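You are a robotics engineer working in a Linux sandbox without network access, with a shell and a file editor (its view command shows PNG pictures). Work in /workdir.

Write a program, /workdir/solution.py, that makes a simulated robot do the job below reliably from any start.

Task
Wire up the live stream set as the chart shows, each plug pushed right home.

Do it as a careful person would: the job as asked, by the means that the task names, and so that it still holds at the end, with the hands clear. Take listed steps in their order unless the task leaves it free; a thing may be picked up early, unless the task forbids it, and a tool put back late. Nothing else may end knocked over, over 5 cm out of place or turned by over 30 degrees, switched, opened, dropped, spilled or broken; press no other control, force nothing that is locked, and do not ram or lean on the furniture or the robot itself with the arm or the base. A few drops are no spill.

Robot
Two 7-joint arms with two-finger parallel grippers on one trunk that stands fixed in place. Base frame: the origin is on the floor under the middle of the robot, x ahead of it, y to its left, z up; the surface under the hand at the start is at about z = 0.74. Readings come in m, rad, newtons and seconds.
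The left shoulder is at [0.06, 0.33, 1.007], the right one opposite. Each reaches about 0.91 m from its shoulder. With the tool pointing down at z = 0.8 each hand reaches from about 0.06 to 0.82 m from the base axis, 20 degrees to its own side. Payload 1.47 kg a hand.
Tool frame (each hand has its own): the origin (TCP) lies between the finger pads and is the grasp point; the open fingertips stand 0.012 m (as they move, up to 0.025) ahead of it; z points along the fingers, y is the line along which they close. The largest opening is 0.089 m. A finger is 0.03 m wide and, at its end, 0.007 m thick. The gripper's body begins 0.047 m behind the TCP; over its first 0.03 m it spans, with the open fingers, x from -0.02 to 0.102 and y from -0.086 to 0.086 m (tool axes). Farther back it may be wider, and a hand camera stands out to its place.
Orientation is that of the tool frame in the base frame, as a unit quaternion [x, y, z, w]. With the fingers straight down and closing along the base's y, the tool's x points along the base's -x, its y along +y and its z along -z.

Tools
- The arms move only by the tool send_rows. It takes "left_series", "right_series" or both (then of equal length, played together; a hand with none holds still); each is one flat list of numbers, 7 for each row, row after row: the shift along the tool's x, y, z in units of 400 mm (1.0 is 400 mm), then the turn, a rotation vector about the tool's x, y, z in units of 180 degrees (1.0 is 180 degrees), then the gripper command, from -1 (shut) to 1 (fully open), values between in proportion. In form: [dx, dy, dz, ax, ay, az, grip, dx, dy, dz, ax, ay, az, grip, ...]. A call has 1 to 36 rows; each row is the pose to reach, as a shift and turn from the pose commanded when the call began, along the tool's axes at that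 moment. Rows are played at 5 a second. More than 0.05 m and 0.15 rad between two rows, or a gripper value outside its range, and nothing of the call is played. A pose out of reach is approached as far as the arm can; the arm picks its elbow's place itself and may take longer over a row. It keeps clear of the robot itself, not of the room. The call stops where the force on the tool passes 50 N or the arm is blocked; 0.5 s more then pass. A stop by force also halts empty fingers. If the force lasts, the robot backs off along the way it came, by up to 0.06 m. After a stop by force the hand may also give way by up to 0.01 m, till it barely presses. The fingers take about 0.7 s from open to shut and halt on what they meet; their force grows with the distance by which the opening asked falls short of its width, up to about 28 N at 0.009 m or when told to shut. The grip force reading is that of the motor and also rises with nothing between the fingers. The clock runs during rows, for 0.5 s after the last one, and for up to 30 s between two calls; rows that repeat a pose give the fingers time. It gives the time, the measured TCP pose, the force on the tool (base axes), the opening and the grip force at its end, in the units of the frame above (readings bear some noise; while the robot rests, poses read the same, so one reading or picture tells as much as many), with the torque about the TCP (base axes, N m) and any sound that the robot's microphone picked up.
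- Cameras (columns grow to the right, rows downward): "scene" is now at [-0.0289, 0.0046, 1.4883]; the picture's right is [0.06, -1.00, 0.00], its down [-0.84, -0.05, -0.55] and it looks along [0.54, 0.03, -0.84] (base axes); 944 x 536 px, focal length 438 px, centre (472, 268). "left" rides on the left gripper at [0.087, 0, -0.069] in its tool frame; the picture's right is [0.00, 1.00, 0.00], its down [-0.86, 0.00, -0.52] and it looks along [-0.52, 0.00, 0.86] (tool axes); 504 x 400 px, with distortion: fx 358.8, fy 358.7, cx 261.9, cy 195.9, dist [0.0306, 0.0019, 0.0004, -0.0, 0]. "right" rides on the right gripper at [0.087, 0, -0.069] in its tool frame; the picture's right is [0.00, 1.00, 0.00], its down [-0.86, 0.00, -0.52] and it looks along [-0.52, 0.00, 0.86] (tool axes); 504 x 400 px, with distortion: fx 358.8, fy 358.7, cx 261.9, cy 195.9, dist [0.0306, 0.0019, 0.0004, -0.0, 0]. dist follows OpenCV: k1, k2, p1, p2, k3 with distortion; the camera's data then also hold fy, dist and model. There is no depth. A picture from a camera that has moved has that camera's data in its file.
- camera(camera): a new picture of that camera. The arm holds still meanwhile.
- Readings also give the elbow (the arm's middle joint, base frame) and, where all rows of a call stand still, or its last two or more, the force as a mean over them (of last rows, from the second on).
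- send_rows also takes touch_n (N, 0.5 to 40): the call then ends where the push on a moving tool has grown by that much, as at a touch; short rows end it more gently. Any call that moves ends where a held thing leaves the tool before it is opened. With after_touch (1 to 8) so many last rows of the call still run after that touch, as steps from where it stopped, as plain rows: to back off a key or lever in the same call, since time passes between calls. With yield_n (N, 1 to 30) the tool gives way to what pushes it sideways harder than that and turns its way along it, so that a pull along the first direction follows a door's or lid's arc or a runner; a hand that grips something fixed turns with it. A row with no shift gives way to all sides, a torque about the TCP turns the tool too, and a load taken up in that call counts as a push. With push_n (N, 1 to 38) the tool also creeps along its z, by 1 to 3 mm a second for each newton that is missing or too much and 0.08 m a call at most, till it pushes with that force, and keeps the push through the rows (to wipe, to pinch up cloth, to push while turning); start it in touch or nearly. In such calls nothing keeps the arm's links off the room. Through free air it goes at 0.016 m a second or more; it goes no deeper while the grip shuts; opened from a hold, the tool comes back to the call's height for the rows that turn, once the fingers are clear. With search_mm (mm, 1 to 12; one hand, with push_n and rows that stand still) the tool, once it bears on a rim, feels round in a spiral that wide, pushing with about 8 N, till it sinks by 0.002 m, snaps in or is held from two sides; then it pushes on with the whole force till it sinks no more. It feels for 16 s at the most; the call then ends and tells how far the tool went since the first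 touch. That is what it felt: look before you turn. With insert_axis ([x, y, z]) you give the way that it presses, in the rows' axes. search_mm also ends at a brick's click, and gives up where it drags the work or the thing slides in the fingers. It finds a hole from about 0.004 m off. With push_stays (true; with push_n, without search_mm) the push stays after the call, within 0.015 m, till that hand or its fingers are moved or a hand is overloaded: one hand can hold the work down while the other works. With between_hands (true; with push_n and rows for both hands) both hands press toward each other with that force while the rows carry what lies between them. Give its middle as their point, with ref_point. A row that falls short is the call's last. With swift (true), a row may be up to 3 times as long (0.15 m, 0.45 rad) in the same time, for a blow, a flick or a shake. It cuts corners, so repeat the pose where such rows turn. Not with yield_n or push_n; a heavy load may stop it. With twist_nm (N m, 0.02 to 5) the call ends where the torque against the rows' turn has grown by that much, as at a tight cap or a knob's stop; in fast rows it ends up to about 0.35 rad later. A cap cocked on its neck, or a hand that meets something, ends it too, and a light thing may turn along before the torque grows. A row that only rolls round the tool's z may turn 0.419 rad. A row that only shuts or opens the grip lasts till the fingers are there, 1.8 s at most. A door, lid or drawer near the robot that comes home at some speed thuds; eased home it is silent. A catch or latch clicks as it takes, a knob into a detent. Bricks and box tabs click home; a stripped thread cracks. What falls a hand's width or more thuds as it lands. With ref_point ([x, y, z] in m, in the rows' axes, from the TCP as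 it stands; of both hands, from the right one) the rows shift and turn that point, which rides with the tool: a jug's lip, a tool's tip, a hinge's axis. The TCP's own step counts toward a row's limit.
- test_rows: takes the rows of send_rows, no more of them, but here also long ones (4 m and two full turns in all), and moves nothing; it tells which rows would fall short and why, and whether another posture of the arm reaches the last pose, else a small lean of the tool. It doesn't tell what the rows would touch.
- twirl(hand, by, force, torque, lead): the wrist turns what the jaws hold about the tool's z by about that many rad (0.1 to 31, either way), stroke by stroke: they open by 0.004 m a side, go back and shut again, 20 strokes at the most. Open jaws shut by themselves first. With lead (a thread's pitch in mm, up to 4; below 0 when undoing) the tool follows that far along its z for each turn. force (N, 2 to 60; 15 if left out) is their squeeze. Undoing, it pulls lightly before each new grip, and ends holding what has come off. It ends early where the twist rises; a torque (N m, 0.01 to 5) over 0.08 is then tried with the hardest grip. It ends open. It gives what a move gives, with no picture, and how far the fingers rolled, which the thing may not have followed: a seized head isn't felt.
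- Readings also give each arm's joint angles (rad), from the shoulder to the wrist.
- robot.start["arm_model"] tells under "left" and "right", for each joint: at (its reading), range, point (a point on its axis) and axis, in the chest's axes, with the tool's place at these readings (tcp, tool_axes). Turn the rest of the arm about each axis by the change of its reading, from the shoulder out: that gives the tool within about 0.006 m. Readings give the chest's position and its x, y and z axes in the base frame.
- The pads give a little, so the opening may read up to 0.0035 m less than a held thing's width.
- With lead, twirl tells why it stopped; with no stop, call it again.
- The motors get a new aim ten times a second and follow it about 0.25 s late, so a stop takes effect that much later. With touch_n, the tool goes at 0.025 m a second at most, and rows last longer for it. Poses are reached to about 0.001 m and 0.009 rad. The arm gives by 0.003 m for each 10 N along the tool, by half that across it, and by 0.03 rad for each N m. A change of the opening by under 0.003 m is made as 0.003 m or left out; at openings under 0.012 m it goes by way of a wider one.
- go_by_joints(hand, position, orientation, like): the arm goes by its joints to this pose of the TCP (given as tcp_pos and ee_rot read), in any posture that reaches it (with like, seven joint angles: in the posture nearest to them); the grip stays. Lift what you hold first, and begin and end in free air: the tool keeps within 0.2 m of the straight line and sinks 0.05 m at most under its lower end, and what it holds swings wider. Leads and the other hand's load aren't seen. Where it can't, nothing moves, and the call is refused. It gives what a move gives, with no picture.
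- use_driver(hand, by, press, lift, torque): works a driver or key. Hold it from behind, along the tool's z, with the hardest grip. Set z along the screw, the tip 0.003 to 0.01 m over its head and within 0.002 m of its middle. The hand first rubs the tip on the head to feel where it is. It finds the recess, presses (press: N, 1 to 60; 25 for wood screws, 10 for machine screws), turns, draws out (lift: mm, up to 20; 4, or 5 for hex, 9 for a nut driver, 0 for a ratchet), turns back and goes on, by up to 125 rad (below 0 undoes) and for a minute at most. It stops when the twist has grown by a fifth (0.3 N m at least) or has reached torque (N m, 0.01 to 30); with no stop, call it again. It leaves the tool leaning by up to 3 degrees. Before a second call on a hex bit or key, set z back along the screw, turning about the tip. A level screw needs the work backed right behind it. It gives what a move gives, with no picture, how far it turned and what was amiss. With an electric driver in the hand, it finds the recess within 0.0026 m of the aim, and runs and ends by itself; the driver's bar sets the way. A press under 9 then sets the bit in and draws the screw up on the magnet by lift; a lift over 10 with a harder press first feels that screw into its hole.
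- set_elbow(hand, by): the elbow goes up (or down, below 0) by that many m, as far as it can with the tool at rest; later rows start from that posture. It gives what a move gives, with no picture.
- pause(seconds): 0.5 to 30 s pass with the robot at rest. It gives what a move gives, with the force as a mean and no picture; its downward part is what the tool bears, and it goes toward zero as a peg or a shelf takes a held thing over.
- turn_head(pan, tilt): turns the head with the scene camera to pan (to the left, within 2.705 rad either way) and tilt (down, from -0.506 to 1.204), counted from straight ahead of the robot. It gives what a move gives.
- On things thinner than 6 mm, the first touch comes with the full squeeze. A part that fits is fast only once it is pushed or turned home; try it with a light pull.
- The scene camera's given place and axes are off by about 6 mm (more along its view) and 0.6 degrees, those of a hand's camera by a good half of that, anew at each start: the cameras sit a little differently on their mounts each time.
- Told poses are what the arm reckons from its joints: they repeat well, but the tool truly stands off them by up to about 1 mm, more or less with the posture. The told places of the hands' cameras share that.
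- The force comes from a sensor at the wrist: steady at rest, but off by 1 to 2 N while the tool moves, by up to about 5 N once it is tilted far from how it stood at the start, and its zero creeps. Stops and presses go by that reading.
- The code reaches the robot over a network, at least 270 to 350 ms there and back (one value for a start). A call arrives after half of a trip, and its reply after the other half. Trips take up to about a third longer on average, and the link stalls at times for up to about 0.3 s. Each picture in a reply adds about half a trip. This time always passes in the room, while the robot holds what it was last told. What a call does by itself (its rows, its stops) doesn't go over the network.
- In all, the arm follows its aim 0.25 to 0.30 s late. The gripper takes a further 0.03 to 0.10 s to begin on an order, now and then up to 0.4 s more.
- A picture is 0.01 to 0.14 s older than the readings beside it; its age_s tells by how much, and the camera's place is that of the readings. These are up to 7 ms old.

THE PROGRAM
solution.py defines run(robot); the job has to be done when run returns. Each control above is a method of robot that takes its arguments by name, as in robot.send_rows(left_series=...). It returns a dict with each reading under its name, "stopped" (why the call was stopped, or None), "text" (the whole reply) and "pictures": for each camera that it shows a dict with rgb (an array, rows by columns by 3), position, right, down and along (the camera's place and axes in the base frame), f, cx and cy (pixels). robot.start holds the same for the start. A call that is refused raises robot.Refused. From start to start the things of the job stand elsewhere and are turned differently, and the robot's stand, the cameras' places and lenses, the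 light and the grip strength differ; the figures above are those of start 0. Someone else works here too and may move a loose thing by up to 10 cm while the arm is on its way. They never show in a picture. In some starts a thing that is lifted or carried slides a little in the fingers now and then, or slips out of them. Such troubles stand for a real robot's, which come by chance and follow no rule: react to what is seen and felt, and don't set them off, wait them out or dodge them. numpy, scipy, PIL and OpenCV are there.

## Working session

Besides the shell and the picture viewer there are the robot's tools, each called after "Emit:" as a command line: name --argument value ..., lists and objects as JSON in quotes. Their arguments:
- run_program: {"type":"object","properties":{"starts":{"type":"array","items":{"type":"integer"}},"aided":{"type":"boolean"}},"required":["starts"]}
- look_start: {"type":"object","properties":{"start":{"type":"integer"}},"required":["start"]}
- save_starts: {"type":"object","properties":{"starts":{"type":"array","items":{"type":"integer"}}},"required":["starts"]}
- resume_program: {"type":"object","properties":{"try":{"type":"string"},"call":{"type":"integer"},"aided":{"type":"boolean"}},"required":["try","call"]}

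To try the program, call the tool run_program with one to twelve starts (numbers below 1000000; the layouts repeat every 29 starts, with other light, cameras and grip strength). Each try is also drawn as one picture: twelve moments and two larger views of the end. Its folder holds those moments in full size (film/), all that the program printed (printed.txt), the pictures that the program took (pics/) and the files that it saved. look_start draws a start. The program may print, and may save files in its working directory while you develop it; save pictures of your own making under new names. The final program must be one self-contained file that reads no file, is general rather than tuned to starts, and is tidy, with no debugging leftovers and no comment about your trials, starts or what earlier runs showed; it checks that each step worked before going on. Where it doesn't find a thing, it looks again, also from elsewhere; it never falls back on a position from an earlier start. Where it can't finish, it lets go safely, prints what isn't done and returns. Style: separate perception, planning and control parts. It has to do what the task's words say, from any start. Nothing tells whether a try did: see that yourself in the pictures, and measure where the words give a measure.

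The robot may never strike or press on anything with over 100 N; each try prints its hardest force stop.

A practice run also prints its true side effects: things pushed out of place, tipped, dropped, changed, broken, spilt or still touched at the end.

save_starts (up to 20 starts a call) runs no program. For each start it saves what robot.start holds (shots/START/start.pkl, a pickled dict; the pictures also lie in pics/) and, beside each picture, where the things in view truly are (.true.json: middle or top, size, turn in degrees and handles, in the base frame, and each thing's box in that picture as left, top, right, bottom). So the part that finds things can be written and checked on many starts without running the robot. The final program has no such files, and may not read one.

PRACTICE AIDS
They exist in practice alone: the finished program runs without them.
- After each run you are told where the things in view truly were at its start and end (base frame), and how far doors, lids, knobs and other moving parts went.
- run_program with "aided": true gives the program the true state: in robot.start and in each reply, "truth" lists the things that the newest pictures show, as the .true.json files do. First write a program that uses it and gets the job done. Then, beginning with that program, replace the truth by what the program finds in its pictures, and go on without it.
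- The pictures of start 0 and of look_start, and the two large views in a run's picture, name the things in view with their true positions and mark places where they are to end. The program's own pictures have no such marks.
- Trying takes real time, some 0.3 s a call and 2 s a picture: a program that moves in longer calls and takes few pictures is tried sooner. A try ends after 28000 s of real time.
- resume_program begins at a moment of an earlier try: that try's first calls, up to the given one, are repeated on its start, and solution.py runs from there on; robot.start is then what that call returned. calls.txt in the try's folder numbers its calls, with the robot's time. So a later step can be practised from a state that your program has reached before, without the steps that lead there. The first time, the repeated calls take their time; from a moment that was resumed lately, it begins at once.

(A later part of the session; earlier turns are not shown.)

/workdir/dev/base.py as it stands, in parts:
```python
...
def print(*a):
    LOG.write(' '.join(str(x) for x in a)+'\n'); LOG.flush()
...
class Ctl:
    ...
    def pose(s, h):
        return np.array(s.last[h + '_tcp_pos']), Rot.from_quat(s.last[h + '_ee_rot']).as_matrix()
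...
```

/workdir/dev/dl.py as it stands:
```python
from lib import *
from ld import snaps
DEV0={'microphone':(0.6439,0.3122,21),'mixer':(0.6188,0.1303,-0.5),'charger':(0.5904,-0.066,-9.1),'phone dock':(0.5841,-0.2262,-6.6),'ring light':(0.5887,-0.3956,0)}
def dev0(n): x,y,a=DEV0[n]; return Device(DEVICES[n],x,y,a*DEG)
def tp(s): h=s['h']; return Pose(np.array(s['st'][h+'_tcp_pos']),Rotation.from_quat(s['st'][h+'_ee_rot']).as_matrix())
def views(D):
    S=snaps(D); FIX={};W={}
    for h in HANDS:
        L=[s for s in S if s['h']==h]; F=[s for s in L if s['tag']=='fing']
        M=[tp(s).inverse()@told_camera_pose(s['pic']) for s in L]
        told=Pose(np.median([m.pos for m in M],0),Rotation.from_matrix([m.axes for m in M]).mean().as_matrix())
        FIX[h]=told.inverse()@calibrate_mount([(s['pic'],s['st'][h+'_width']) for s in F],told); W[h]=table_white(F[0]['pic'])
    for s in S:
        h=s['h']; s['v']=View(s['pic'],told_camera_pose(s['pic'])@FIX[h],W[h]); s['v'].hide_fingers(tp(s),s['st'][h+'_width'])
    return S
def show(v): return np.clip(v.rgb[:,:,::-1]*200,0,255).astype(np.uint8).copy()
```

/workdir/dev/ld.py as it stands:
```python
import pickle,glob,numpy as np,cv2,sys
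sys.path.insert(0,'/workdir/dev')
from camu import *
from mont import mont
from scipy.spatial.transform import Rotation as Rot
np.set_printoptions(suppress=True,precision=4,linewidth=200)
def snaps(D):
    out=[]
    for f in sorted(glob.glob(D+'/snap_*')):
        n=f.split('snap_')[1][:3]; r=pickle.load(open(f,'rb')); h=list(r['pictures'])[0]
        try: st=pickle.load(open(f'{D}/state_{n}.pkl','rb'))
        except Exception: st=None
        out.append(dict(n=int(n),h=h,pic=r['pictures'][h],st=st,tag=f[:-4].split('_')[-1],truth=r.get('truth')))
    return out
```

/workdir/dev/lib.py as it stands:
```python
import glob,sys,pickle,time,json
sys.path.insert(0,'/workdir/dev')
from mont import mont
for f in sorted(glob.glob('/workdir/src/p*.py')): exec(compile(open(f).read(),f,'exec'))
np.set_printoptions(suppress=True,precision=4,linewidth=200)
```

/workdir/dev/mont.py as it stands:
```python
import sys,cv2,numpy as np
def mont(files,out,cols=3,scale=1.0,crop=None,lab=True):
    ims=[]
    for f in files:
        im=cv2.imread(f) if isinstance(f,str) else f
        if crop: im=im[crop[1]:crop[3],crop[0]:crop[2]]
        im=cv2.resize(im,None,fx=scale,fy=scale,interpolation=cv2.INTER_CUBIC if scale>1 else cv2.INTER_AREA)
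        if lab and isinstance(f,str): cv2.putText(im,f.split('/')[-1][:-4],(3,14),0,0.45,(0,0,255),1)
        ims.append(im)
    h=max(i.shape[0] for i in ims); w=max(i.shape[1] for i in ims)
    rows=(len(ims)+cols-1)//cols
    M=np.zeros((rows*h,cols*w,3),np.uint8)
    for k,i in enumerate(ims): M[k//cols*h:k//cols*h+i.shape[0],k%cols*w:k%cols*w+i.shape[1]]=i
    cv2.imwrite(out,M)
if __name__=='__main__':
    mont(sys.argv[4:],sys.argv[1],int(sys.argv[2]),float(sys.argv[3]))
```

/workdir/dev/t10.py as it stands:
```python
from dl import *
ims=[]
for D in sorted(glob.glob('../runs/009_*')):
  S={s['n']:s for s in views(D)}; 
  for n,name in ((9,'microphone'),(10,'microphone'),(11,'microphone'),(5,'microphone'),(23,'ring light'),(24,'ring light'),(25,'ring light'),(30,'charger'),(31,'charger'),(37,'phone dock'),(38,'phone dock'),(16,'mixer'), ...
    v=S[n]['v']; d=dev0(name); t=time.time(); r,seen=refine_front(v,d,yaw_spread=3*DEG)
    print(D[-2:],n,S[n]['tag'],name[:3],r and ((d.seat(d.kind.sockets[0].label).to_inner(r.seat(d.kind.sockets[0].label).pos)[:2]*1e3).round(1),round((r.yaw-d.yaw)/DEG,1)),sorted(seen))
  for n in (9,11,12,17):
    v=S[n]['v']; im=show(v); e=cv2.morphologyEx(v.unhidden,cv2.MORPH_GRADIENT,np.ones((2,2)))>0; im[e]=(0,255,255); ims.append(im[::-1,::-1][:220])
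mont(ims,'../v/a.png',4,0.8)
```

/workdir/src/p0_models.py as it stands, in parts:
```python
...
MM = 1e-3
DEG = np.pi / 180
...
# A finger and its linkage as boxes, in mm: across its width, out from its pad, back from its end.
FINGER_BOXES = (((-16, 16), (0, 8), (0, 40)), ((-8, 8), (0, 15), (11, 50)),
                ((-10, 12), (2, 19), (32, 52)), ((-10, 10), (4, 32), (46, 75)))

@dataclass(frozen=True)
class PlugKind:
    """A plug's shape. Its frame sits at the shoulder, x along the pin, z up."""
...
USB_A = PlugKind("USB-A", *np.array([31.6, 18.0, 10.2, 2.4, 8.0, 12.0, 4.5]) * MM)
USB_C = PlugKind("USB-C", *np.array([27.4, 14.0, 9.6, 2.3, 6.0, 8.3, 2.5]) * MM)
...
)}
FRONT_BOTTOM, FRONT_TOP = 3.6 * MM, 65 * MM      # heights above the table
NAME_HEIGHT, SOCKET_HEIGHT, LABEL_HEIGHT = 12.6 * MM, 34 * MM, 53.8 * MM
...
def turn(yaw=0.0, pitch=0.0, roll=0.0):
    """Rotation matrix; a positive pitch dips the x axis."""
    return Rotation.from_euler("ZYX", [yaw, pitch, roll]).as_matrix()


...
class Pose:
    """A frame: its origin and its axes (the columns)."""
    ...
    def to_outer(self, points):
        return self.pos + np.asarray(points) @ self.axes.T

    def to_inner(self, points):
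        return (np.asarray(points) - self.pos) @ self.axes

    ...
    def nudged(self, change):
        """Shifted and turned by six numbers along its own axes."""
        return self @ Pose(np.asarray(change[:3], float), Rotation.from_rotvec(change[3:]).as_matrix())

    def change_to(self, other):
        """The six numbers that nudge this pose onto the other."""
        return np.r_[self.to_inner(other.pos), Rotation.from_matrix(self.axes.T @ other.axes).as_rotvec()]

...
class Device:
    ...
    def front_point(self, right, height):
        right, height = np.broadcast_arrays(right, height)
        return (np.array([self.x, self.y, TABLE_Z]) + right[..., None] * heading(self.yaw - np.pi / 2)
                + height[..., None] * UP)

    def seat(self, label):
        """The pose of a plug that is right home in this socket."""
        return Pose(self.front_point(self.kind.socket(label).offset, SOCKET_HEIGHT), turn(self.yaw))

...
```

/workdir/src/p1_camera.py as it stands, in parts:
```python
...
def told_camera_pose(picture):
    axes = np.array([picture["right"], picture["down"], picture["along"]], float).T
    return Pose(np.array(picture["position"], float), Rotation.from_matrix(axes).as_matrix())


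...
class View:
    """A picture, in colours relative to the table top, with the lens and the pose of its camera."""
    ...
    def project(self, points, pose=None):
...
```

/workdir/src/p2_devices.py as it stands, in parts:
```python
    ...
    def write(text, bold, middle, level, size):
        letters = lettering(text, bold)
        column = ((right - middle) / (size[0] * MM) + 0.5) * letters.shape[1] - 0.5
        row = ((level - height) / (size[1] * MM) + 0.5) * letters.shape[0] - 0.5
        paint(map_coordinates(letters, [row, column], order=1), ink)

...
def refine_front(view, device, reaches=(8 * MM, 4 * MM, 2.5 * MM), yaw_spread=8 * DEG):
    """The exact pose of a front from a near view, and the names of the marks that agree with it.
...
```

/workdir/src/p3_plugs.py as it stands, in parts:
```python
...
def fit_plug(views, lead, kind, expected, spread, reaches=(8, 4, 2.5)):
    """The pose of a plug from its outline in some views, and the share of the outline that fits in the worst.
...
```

View /workdir/v/a.png

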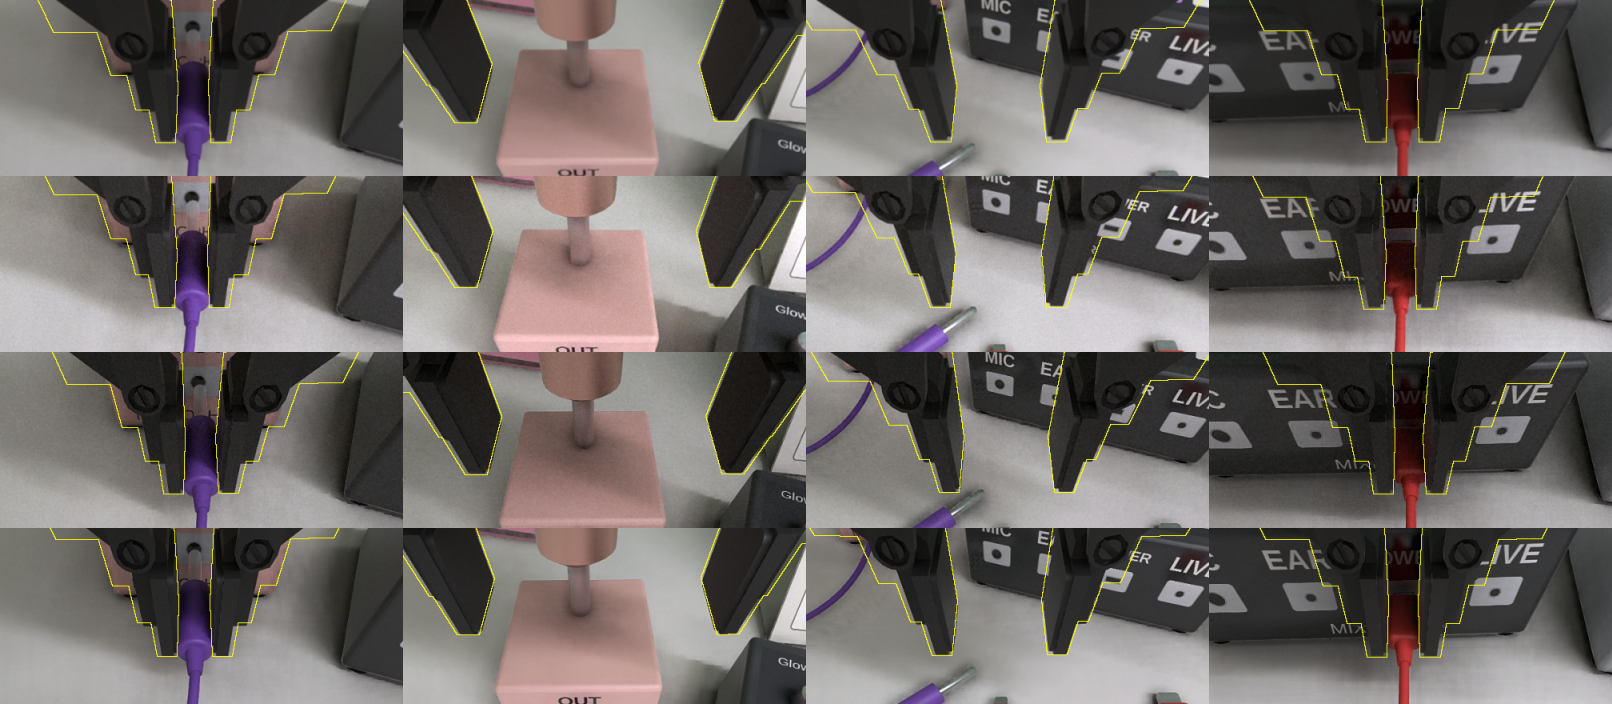

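```bash
cd /workdir && python - <<'EOF'
p='src/p0_models.py'; s=open(p).read()
a=s.index('FINGER_BOXES'); b=s.index('@dataclass(frozen=True)\nclass PlugKind')
s=s[:a]+'''FINGER_BOXES = (((-16, 16), (0, 7.5), (0, 40)), ((-8, 8), (0, 14.5), (11, 50)),
                ((-8, 9), (4, 23), (46, 60)), ((-8, 8), (6, 34), (60, 80)))


'''+s[b:]
s=s.replace('FRONT_BOTTOM, FRONT_TOP = 3.6 * MM','FRONT_BOTTOM, FRONT_TOP = 5.2 * MM')
open(p,'w').write(s)
EOF
cd dev && cat > t11.py <<'EOF'
from dl import *
ims=[]
for D in sorted(glob.glob('../runs/013_*')):
  S=views(D); log=open(D+'/log.txt').read().splitlines(); i=0
  for h,name,label,c,k in (('left','mixer','POWER','red',USB_C),('right','charger','PHONE','blue',USB_A)):
    d=dev0(name)
    for s in S:
        if s['h']!=h or s['tag'] not in('w','top'): continue
        v=s['v']; r,seen=refine_front(v,d,yaw_spread=3*DEG); d=r or d; seat=d.seat(label)
        if s['tag']=='w':
            l=log[i]; i+=1; x=seat.to_inner(tp(s).pos)[0]+0.019+(0.004 if k is USB_A else 0)
        else: l='top'; x=0
        f,sh=fit_plug([v],c,k,seat.nudged([x,0,0,0,0,0]),np.r_[3*MM,1*MM,.2*MM,1*DEG,3*DEG,2*DEG]); ch=seat.change_to(f)
        print(l[:30].ljust(30),'snap' in l,len(seen),'tool %.1f'%(x*1e3),'gap',(ch[:3]*1e3).round(1),(ch[3:]/DEG).round(1),round(sh,2))
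        if s['tag']=='top' or 'snap' in l or 'roll' in l:
            im=show(v); e=cv2.morphologyEx(v.unhidden,cv2.MORPH_GRADIENT,np.ones((2,2)))>0; im[e]=(0,255,255); ims.append(im[::-1,::-1][:300,100:400])
mont(ims,'../v/a.png',5)
EOF
python t11.py
```

```text
usbc pre depth -11.1 tool [-11 False 7 tool -11.5 gap [-11.6  -0.9  -0.1] [ 0.3  0.8 -0.2] 0.53
usbc push depth -5.4 tool [-5. False 6 tool -5.7 gap [-5.4 -1.2 -0.1] [ 0.4  0.6 -0.3] 0.53
usbc pitch 9 depth -4.2 tool [ False 6 tool -4.6 gap [-4.7 -1.1 -0. ] [ 0.5  1.4 -0.8] 0.52
usbc roll 9 depth -3.6 tool [- False 6 tool -3.9 gap [-3.7 -0.6 -0. ] [ 0.5  0.7 -0.2] 0.55
usbc lat 9 depth -3.4 tool [-3 False 6 tool -3.8 gap [-3.6 -0.7 -0. ] [ 0.4  0.5 -0.3] 0.53
usbc vert 9 depth -3.1 tool [- False 6 tool -3.5 gap [-3.4 -0.6 -0. ] [ 0.5  0.4 -0.2] 0.55
usbc yaw 9 depth -3.5 tool [-3 False 6 tool -3.9 gap [-3.5 -0.4 -0. ] [ 0.5  0.3 -0.3] 0.54
usbc pitch 11 depth -2.5 tool  False 6 tool -2.8 gap [-2.7 -0.4 -0.1] [ 0.5  0.2 -0.4] 0.54
usbc roll 11 depth -0.8 tool [ False 6 tool -1.2 gap [-2.5 -0.8 -0. ] [ 0.6  1.3 -1. ] 0.54
usbc lat 11 depth -0.7 tool [- False 6 tool -1.0 gap [-2.3 -0.7 -0. ] [ 0.3  0.8 -1. ] 0.54
usbc vert 11 depth 1.2 tool [  True 6 tool 0.9 gap [-1.3 -0.8 -0.1] [ 0.6  2.8 -2.3] 0.48
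top                            False 9 tool 0.0 gap [-0.8 -0.1 -0.1] [-0.2  5.  -1.2] 0.69
usba pre depth -16.5 tool [-16 False 4 tool -12.6 gap [-12.6  -1.   -0.1] [ 0.6 -1.1 -0.4] 0.53
usba push depth -6.5 tool [-6. False 4 tool -2.6 gap [-3.4  0.2 -0. ] [ 0.  -1.6 -0.2] 0.54
usba lat 9 depth -6.0 tool [-6 False 3 tool -2.1 gap [-3.1  0.4 -0. ] [ 0.6 -1.7 -0.4] 0.55
usba vert 9 depth -5.9 tool [- False 3 tool -1.9 gap [-3.   0.3 -0.1] [-0.1  0.2 -0.5] 0.55
usba yaw 9 depth -5.5 tool [-5 False 3 tool -1.6 gap [-2.6  0.1 -0.1] [ 0.6 -0.1 -0.5] 0.53
usba pitch 9 depth -4.1 tool [ False 3 tool -0.2 gap [-1.  -0.1 -0.1] [ 0.3 -0.4 -0.3] 0.53
usba roll 9 depth -1.4 tool [- True 3 tool 2.5 gap [-0.2  0.1 -0.1] [-0.7  0.3 -0.6] 0.51
top                            False 6 tool 0.0 gap [-1.2 -0.1 -0.1] [-0.1  5.7 -0. ] 0.7
usbc pre depth -11.2 tool [-11 False 8 tool -11.6 gap [-10.9  -0.9  -0. ] [ 0.6 -0.4 -0.3] 0.56
usbc push depth -4.9 tool [-5. False 6 tool -5.2 gap [-5.2 -1.2 -0.1] [ 0.5  1.  -0.4] 0.51
usbc pitch 9 depth -4.4 tool [ False 6 tool -4.7 gap [-3.7 -0.5 -0. ] [ 0.3 -0.4  0.3] 0.5
usbc roll 9 depth -3.1 tool [- False 6 tool -3.4 gap [-3.2 -0.2 -0. ] [ 0.1 -0.6 -0.1] 0.42
usbc lat 9 depth -3.0 tool [-2 False 6 tool -3.4 gap [-3.2  0.1 -0. ] [ 0.2 -0.1  0.3] 0.45
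usbc vert 9 depth -2.7 tool [- False 6 tool -3.0 gap [-3.1 -0.2 -0.1] [ 0.3 -0.   0. ] 0.45
usbc yaw 9 depth -2.9 tool [-2 False 6 tool -3.1 gap [-2.9 -0.3 -0.1] [ 0.4 -0.5 -0.1] 0.48
usbc pitch 11 depth -1.8 tool  False 6 tool -2.1 gap [-1.8 -0.1 -0.1] [ 0.2 -1.1 -0. ] 0.44
usbc roll 11 depth 0.2 tool [  False 6 tool -0.1 gap [-1.4 -0.3 -0.1] [ 0.6  0.4 -1.8] 0.43
usbc lat 11 depth 0.4 tool [ 5 True 6 tool 0.1 gap [-1.4 -0.4 -0.1] [ 0.6  0.5 -2.8] 0.45
top                            False 8 tool 0.0 gap [-1.8 -0.2 -0. ] [-0.1  5.3 -2.2] 0.68
usba pre depth -16.7 tool [-16 False 4 tool -11.7 gap [-11.7  -1.4  -0. ] [-0.1 -0.8  0.4] 0.43
usba push depth -7.5 tool [-7. False 4 tool -3.5 gap [-4.9  0.2 -0. ] [0.  0.4 0.2] 0.44
usba lat 9 depth -6.8 tool [-6 False 3 tool -2.8 gap [-4.4  0.6 -0. ] [-0.3  2.3  0.4] 0.44
usba vert 9 depth -6.5 tool [- False 3 tool -2.5 gap [-3.9  0.6 -0. ] [0.2 0.2 0.4] 0.44
usba yaw 9 depth -6.2 tool [-5 False 4 tool -2.3 gap [-3.6  0.6 -0. ] [-0.1  1.5  0.3] 0.44
usba pitch 9 depth -4.7 tool [ False 3 tool -0.8 gap [-2.5  0.8 -0.1] [0.2 1.2 0.6] 0.43
usba roll 9 depth -2.0 tool [- False 2 tool 1.1 gap [-2.5  0.9 -0.1] [-0.4  2.7  1. ] 0.44
usba lat 11 depth 11.9 tool [1 False 0 tool 15.0 gap [11.2 -0.1 -0.1] [-0.1  3.1  0.9] 0.42
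usba vert 11 depth 38.4 tool [ False 0 tool 41.5 gap [37.5  0.1 -0.1] [-0.7  2.8  0.8] 0.43
usba yaw 11 depth 69.0 tool [6 False 0 tool 72.1 gap [68.1  1.1 -0.1] [-0.8  2.2  1.2] 0.46
usba pitch 11 depth 101.0 tool True 0 tool 104.1 gap [99.9  1.4 -0.1] [-0.7  2.5  0.8] 0.44
top                            False 0 tool 0.0 gap [0. 0. 0.] [0. 0. 0.] 0.0
```

View /workdir/v/a.png

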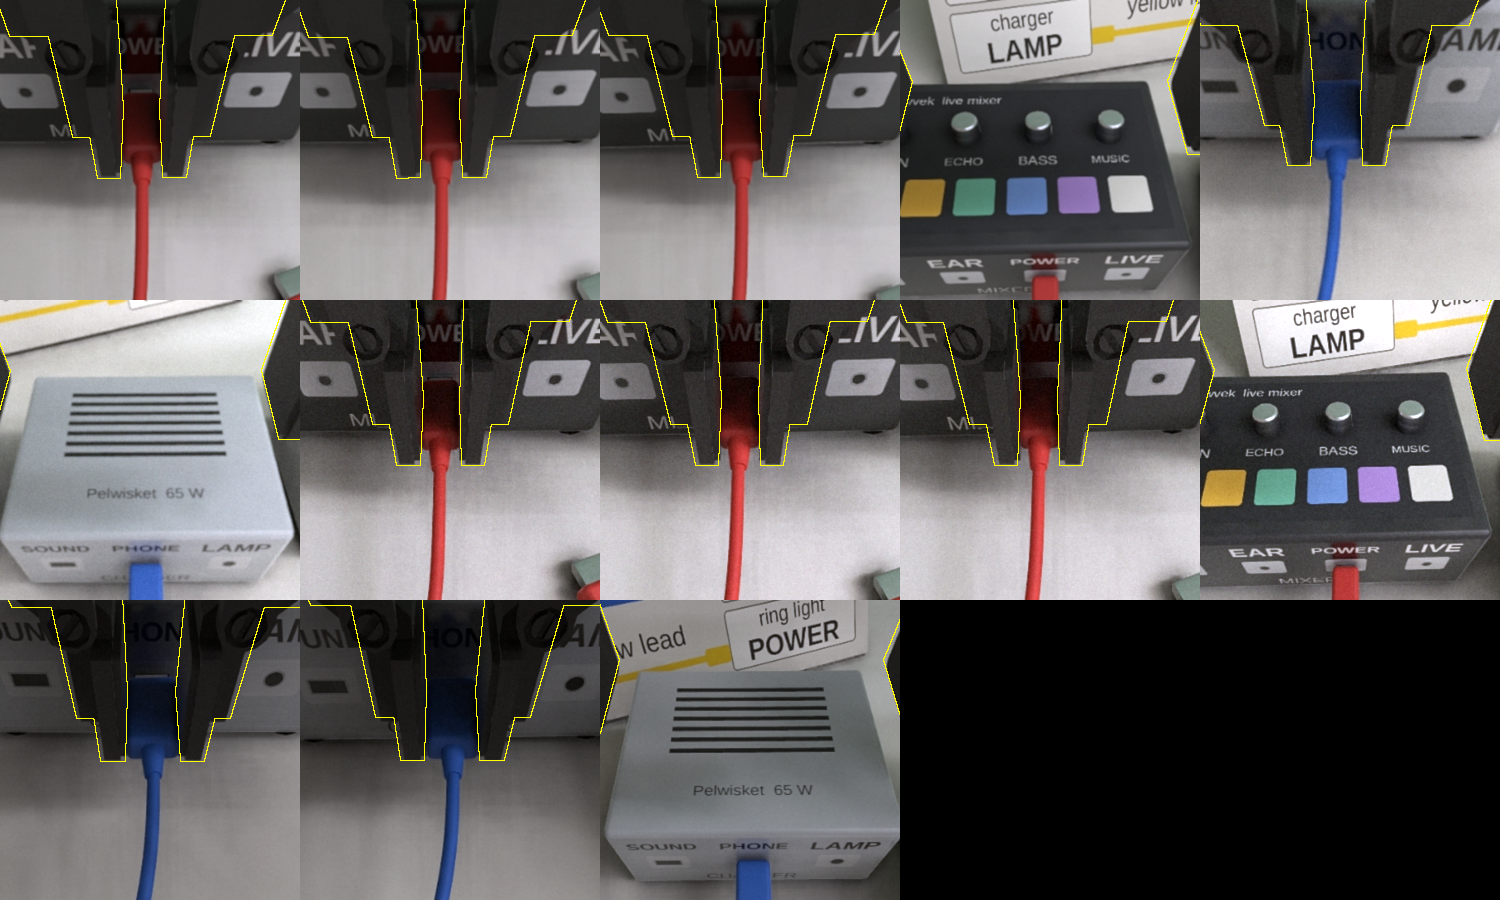

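```bash
cd /workdir/dev && cat > t12.py <<'EOF'
from dl import *
import shutil
D='../runs/012_start58'
for n in (1,2,3,4):
    f=glob.glob(f'../runs/009_start58/snap_00{n}*')[0]; shutil.copy(f,D+'/'+f.split('/')[-1].replace('snap_00','snap_90')); shutil.copy(f'../runs/009_start58/state_00{n}.pkl',D+f'/state_90{n}.pkl')
S=views(D); ims=[]
for h,name,label,c,k in (('left','microphone','OUT','purple',JACK),('right','ring light','POWER','yellow',BARREL)):
    d=d0=dev0(name)
    for s in S:
        if s['h']!=h or s['tag']=='fing': continue
        v=s['v']; r,seen=refine_front(v,d,yaw_spread=3*DEG); d=r or d; seat=d.seat(label)
        x=seat.to_inner(tp(s).pos)[0]+0.019 if s['tag']!='top' else 0
        f,sh=fit_plug([v],c,k,seat.nudged([x,0,0,0,0,0]),np.r_[3*MM,1*MM,.2*MM,1*DEG,3*DEG,2*DEG]); ch=seat.change_to(f)
        print(s['tag'],seen,'dev',(d0.seat(label).to_inner(seat.pos)[:2]*1e3).round(1),'tool %.1f'%(x*1e3),'gap',(ch[:3]*1e3).round(1),(ch[3:]/DEG).round(1),round(sh,2))
EOF
python t12.py; python t10.py | grep -E "mic|rin"
```

```text
a {'corner 1', 'corner -1'} dev [0.7 0.8] tool -11.0 gap [-10.2  -1.5  -0. ] [-0.  -0.1 -1. ] 0.47
b {'corner 1', 'corner -1'} dev [0.6 0.2] tool -7.2 gap [-7.3 -0.8 -0. ] [-0.   1.3 -0.9] 0.47
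b {'corner 1', 'corner -1'} dev [1.4 0.1] tool -3.6 gap [-3.  -0.1  0. ] [-0.   0.1  0.2] 0.48
b {'corner 1', 'corner -1'} dev [1.7 0. ] tool -2.6 gap [-2.3 -1.4 -0. ] [-0.  -0.5 -2.1] 0.43
b {'corner 1', 'corner -1'} dev [ 2.8 -0.6] tool -1.9 gap [-1.  -1.7 -0. ] [-0.2 -2.8 -2.2] 0.42
top set() dev [ 2.8 -0.6] tool 0.0 gap [2.9 0.2 0.1] [-0.1  3.  -0.3] 0.58
a {'corner 1', 'corner -1'} dev [0.8 0.5] tool -6.1 gap [-6.1  2.  -0.1] [0.3 1.6 2.3] 0.43
b {'corner 1', 'corner -1'} dev [0.7 0.5] tool -4.6 gap [-3.8  1.7 -0. ] [ 0.3 -0.2  2.1] 0.45
b {'corner 1', 'corner -1'} dev [1.3 0.7] tool -4.7 gap [-2.9  2.  -0. ] [ 0.2 -2.   2.6] 0.44
b {'corner 1', 'corner -1'} dev [0.9 0.4] tool -4.4 gap [-3.2  2.1 -0. ] [ 0.2 -1.6  2.6] 0.43
b {'corner 1', 'corner -1'} dev [0.8 0.4] tool -3.9 gap [-2.8  2.5 -0. ] [ 0.2 -2.1  3.2] 0.42
top {'corner -1', 'corner 1', 'POWER', 'label POWER'} dev [0.7 1.1] tool 0.0 gap [-4.4 -0.5 -0. ] [-0.1  4.1  0.3] 0.72
t0 9 pre mic (array([1.1, 0.5]), np.float64(-0.6)) ['corner -1', 'corner 1']
t0 10 home mic None []
t0 11 top mic None []
t0 5 above mic (array([0.6, 0.3]), np.float64(-0.5)) ['OUT', 'label OUT', 'name -1', 'name 1']
t0 23 pre rin (array([0.3, 0.1]), np.float64(0.1)) ['POWER', 'corner -1', 'corner 1']
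t0 24 home rin (array([0.8, 0.1]), np.float64(0.2)) ['corner -1', 'corner 1']
t0 25 top rin (array([0.3, 0.3]), np.float64(0.1)) ['corner -1', 'corner 1', 'label POWER']
29 9 pre mic (array([0.7, 0.8]), np.float64(-0.4)) ['OUT', 'corner -1', 'corner 1']
29 10 home mic (array([1.3, 0.8]), np.float64(-0.5)) ['corner -1', 'corner 1']
29 11 top mic None []
29 5 above mic (array([-0.2,  1. ]), np.float64(-0.2)) ['OUT', 'corner 1', 'label OUT', 'name -1', 'name 1']
29 23 pre rin (array([0.3, 0.5]), np.float64(-0.1)) ['POWER', 'corner -1', 'corner 1']
29 24 home rin (array([ 0.5, -0.2]), np.float64(0.1)) ['corner -1', 'corner 1']
29 25 top rin (array([-0. , -0.1]), np.float64(-0.0)) ['corner -1', 'corner 1', 'label POWER', 'name -1', 'name 1']
58 9 pre mic (array([0.9, 0.9]), np.float64(-0.3)) ['OUT', 'corner -1', 'corner 1']
58 10 home mic (array([ 2.5, -0.6]), np.float64(0.4)) ['corner -1', 'corner 1']
58 11 top mic None []
58 5 above mic (array([-0.7,  1.5]), np.float64(-0.4)) ['OUT', 'label OUT', 'name -1', 'name 1']
58 23 pre rin (array([0.2, 0.8]), np.float64(-0.1)) ['POWER', 'corner -1', 'corner 1']
58 24 home rin (array([1. , 0.4]), np.float64(0.2)) ['corner -1', 'corner 1']
58 25 top rin (array([0.4, 0.6]), np.float64(0.1)) ['corner -1', 'corner 1', 'label POWER', 'name -1', 'name 1']
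87 9 pre mic (array([-1.3,  0.5]), np.float64(-0.7)) ['OUT', 'corner -1', 'corner 1']
87 10 home mic (array([ 0.9, -1.2]), np.float64(0.4)) ['corner -1', 'corner 1']
87 11 top mic None []
87 5 above mic (array([-1.9,  1.6]), np.float64(-0.6)) ['OUT', 'label OUT', 'name -1', 'name 1']
87 23 pre rin (array([1.5, 0.6]), np.float64(0.2)) ['POWER', 'corner -1', 'corner 1']
87 24 home rin (array([2. , 0.3]), np.float64(0.2)) ['corner -1', 'corner 1']
87 25 top rin (array([1.7, 0.3]), np.float64(0.2)) ['corner -1', 'corner 1', 'label POWER', 'name -1', 'name 1']
```

```bash
cd /workdir/dev && ls ../runs/012_start58/film && cat > t13.py <<'EOF'
from lib import *
from dl import dev0
from ld import snaps
S=snaps('../runs/006_start0'); ims=[]
UPR={'microphone':(0.03,0.03,0.246),'phone dock':(0.03,0.04,0.207),'ring light':(0.04,0.1,0.378)}
def draw(v,im):
    for n,(f,hw,top) in UPR.items():
        d=dev0(n); P=Pose(d.front_point(0.,0.),turn(d.yaw))
        for x in (f,):
            q=np.array([[x,-hw,.066],[x,hw,.066],[x,hw,top],[x,-hw,top],[x,-hw,.066]]); q=np.vstack([np.linspace(a,b,10) for a,b in zip(q,q[1:])])
            if (v.pose.to_inner(P.to_outer(q))[:,2]>0.03).all(): cv2.polylines(im,[v.project(P.to_outer(q)).astype(np.int32)],False,(0,0,255),1)
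        for x in np.arange(0,0.121,0.02): cv2.circle(im,tuple(v.project(P.to_outer([x,0,0.066])).astype(int)),2,(255,0,0),-1)
for s in S:
    if s['n'] in (17,18,19,41,42,43,45,46,47):
        v=View(s['pic'],told_camera_pose(s['pic']),1.); im=s['pic']['rgb'][:,:,::-1].copy(); draw(v,im); ims.append(im[::-1,::-1])
mont(ims,'../v/a.png',3,0.8)
EOF
python t13.py; python mont.py ../v/b.png 3 0.6 $(ls ../runs/012_start58/film/* | sed -n '3,5p')
```

```text
00_0s.png
01_11s.png
02_19s.png
03_35s.png
04_41s.png
05_52s.png
06_58s.png
07_70s.png
08_79s.png
09_92s.png
10_98s.png
11_107s.pngTraceback (most recent call last):
  File "/workdir/dev/t13.py", line 15, in <module>
    v=View(s['pic'],told_camera_pose(s['pic']),1.); im=s['pic']['rgb'][:,:,::-1].copy(); draw(v,im); ims.append(im[::-1,::-1])
                                                                                         ~~~~^^^^^^
  File "/workdir/dev/t13.py", line 12, in draw
    for x in np.arange(0,0.121,0.02): cv2.circle(im,tuple(v.project(P.to_outer([x,0,0.066])).astype(int)),2,(255,0,0),-1)
                                      ~~~~~~~~~~^^^^^^^^^^^^^^^^^^^^^^^^^^^^^^^^^^^^^^^^^^^^^^^^^^^^^^^^^^^^^^^^^^^^^^^^^
cv2.error: OpenCV(4.12.0) :-1: error: (-5:Bad argument) in function 'circle'
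> Overload resolution failed:
>  - Can't parse 'center'. Sequence item with index 0 has a wrong type
>  - Can't parse 'center'. Sequence item with index 0 has a wrong type
```

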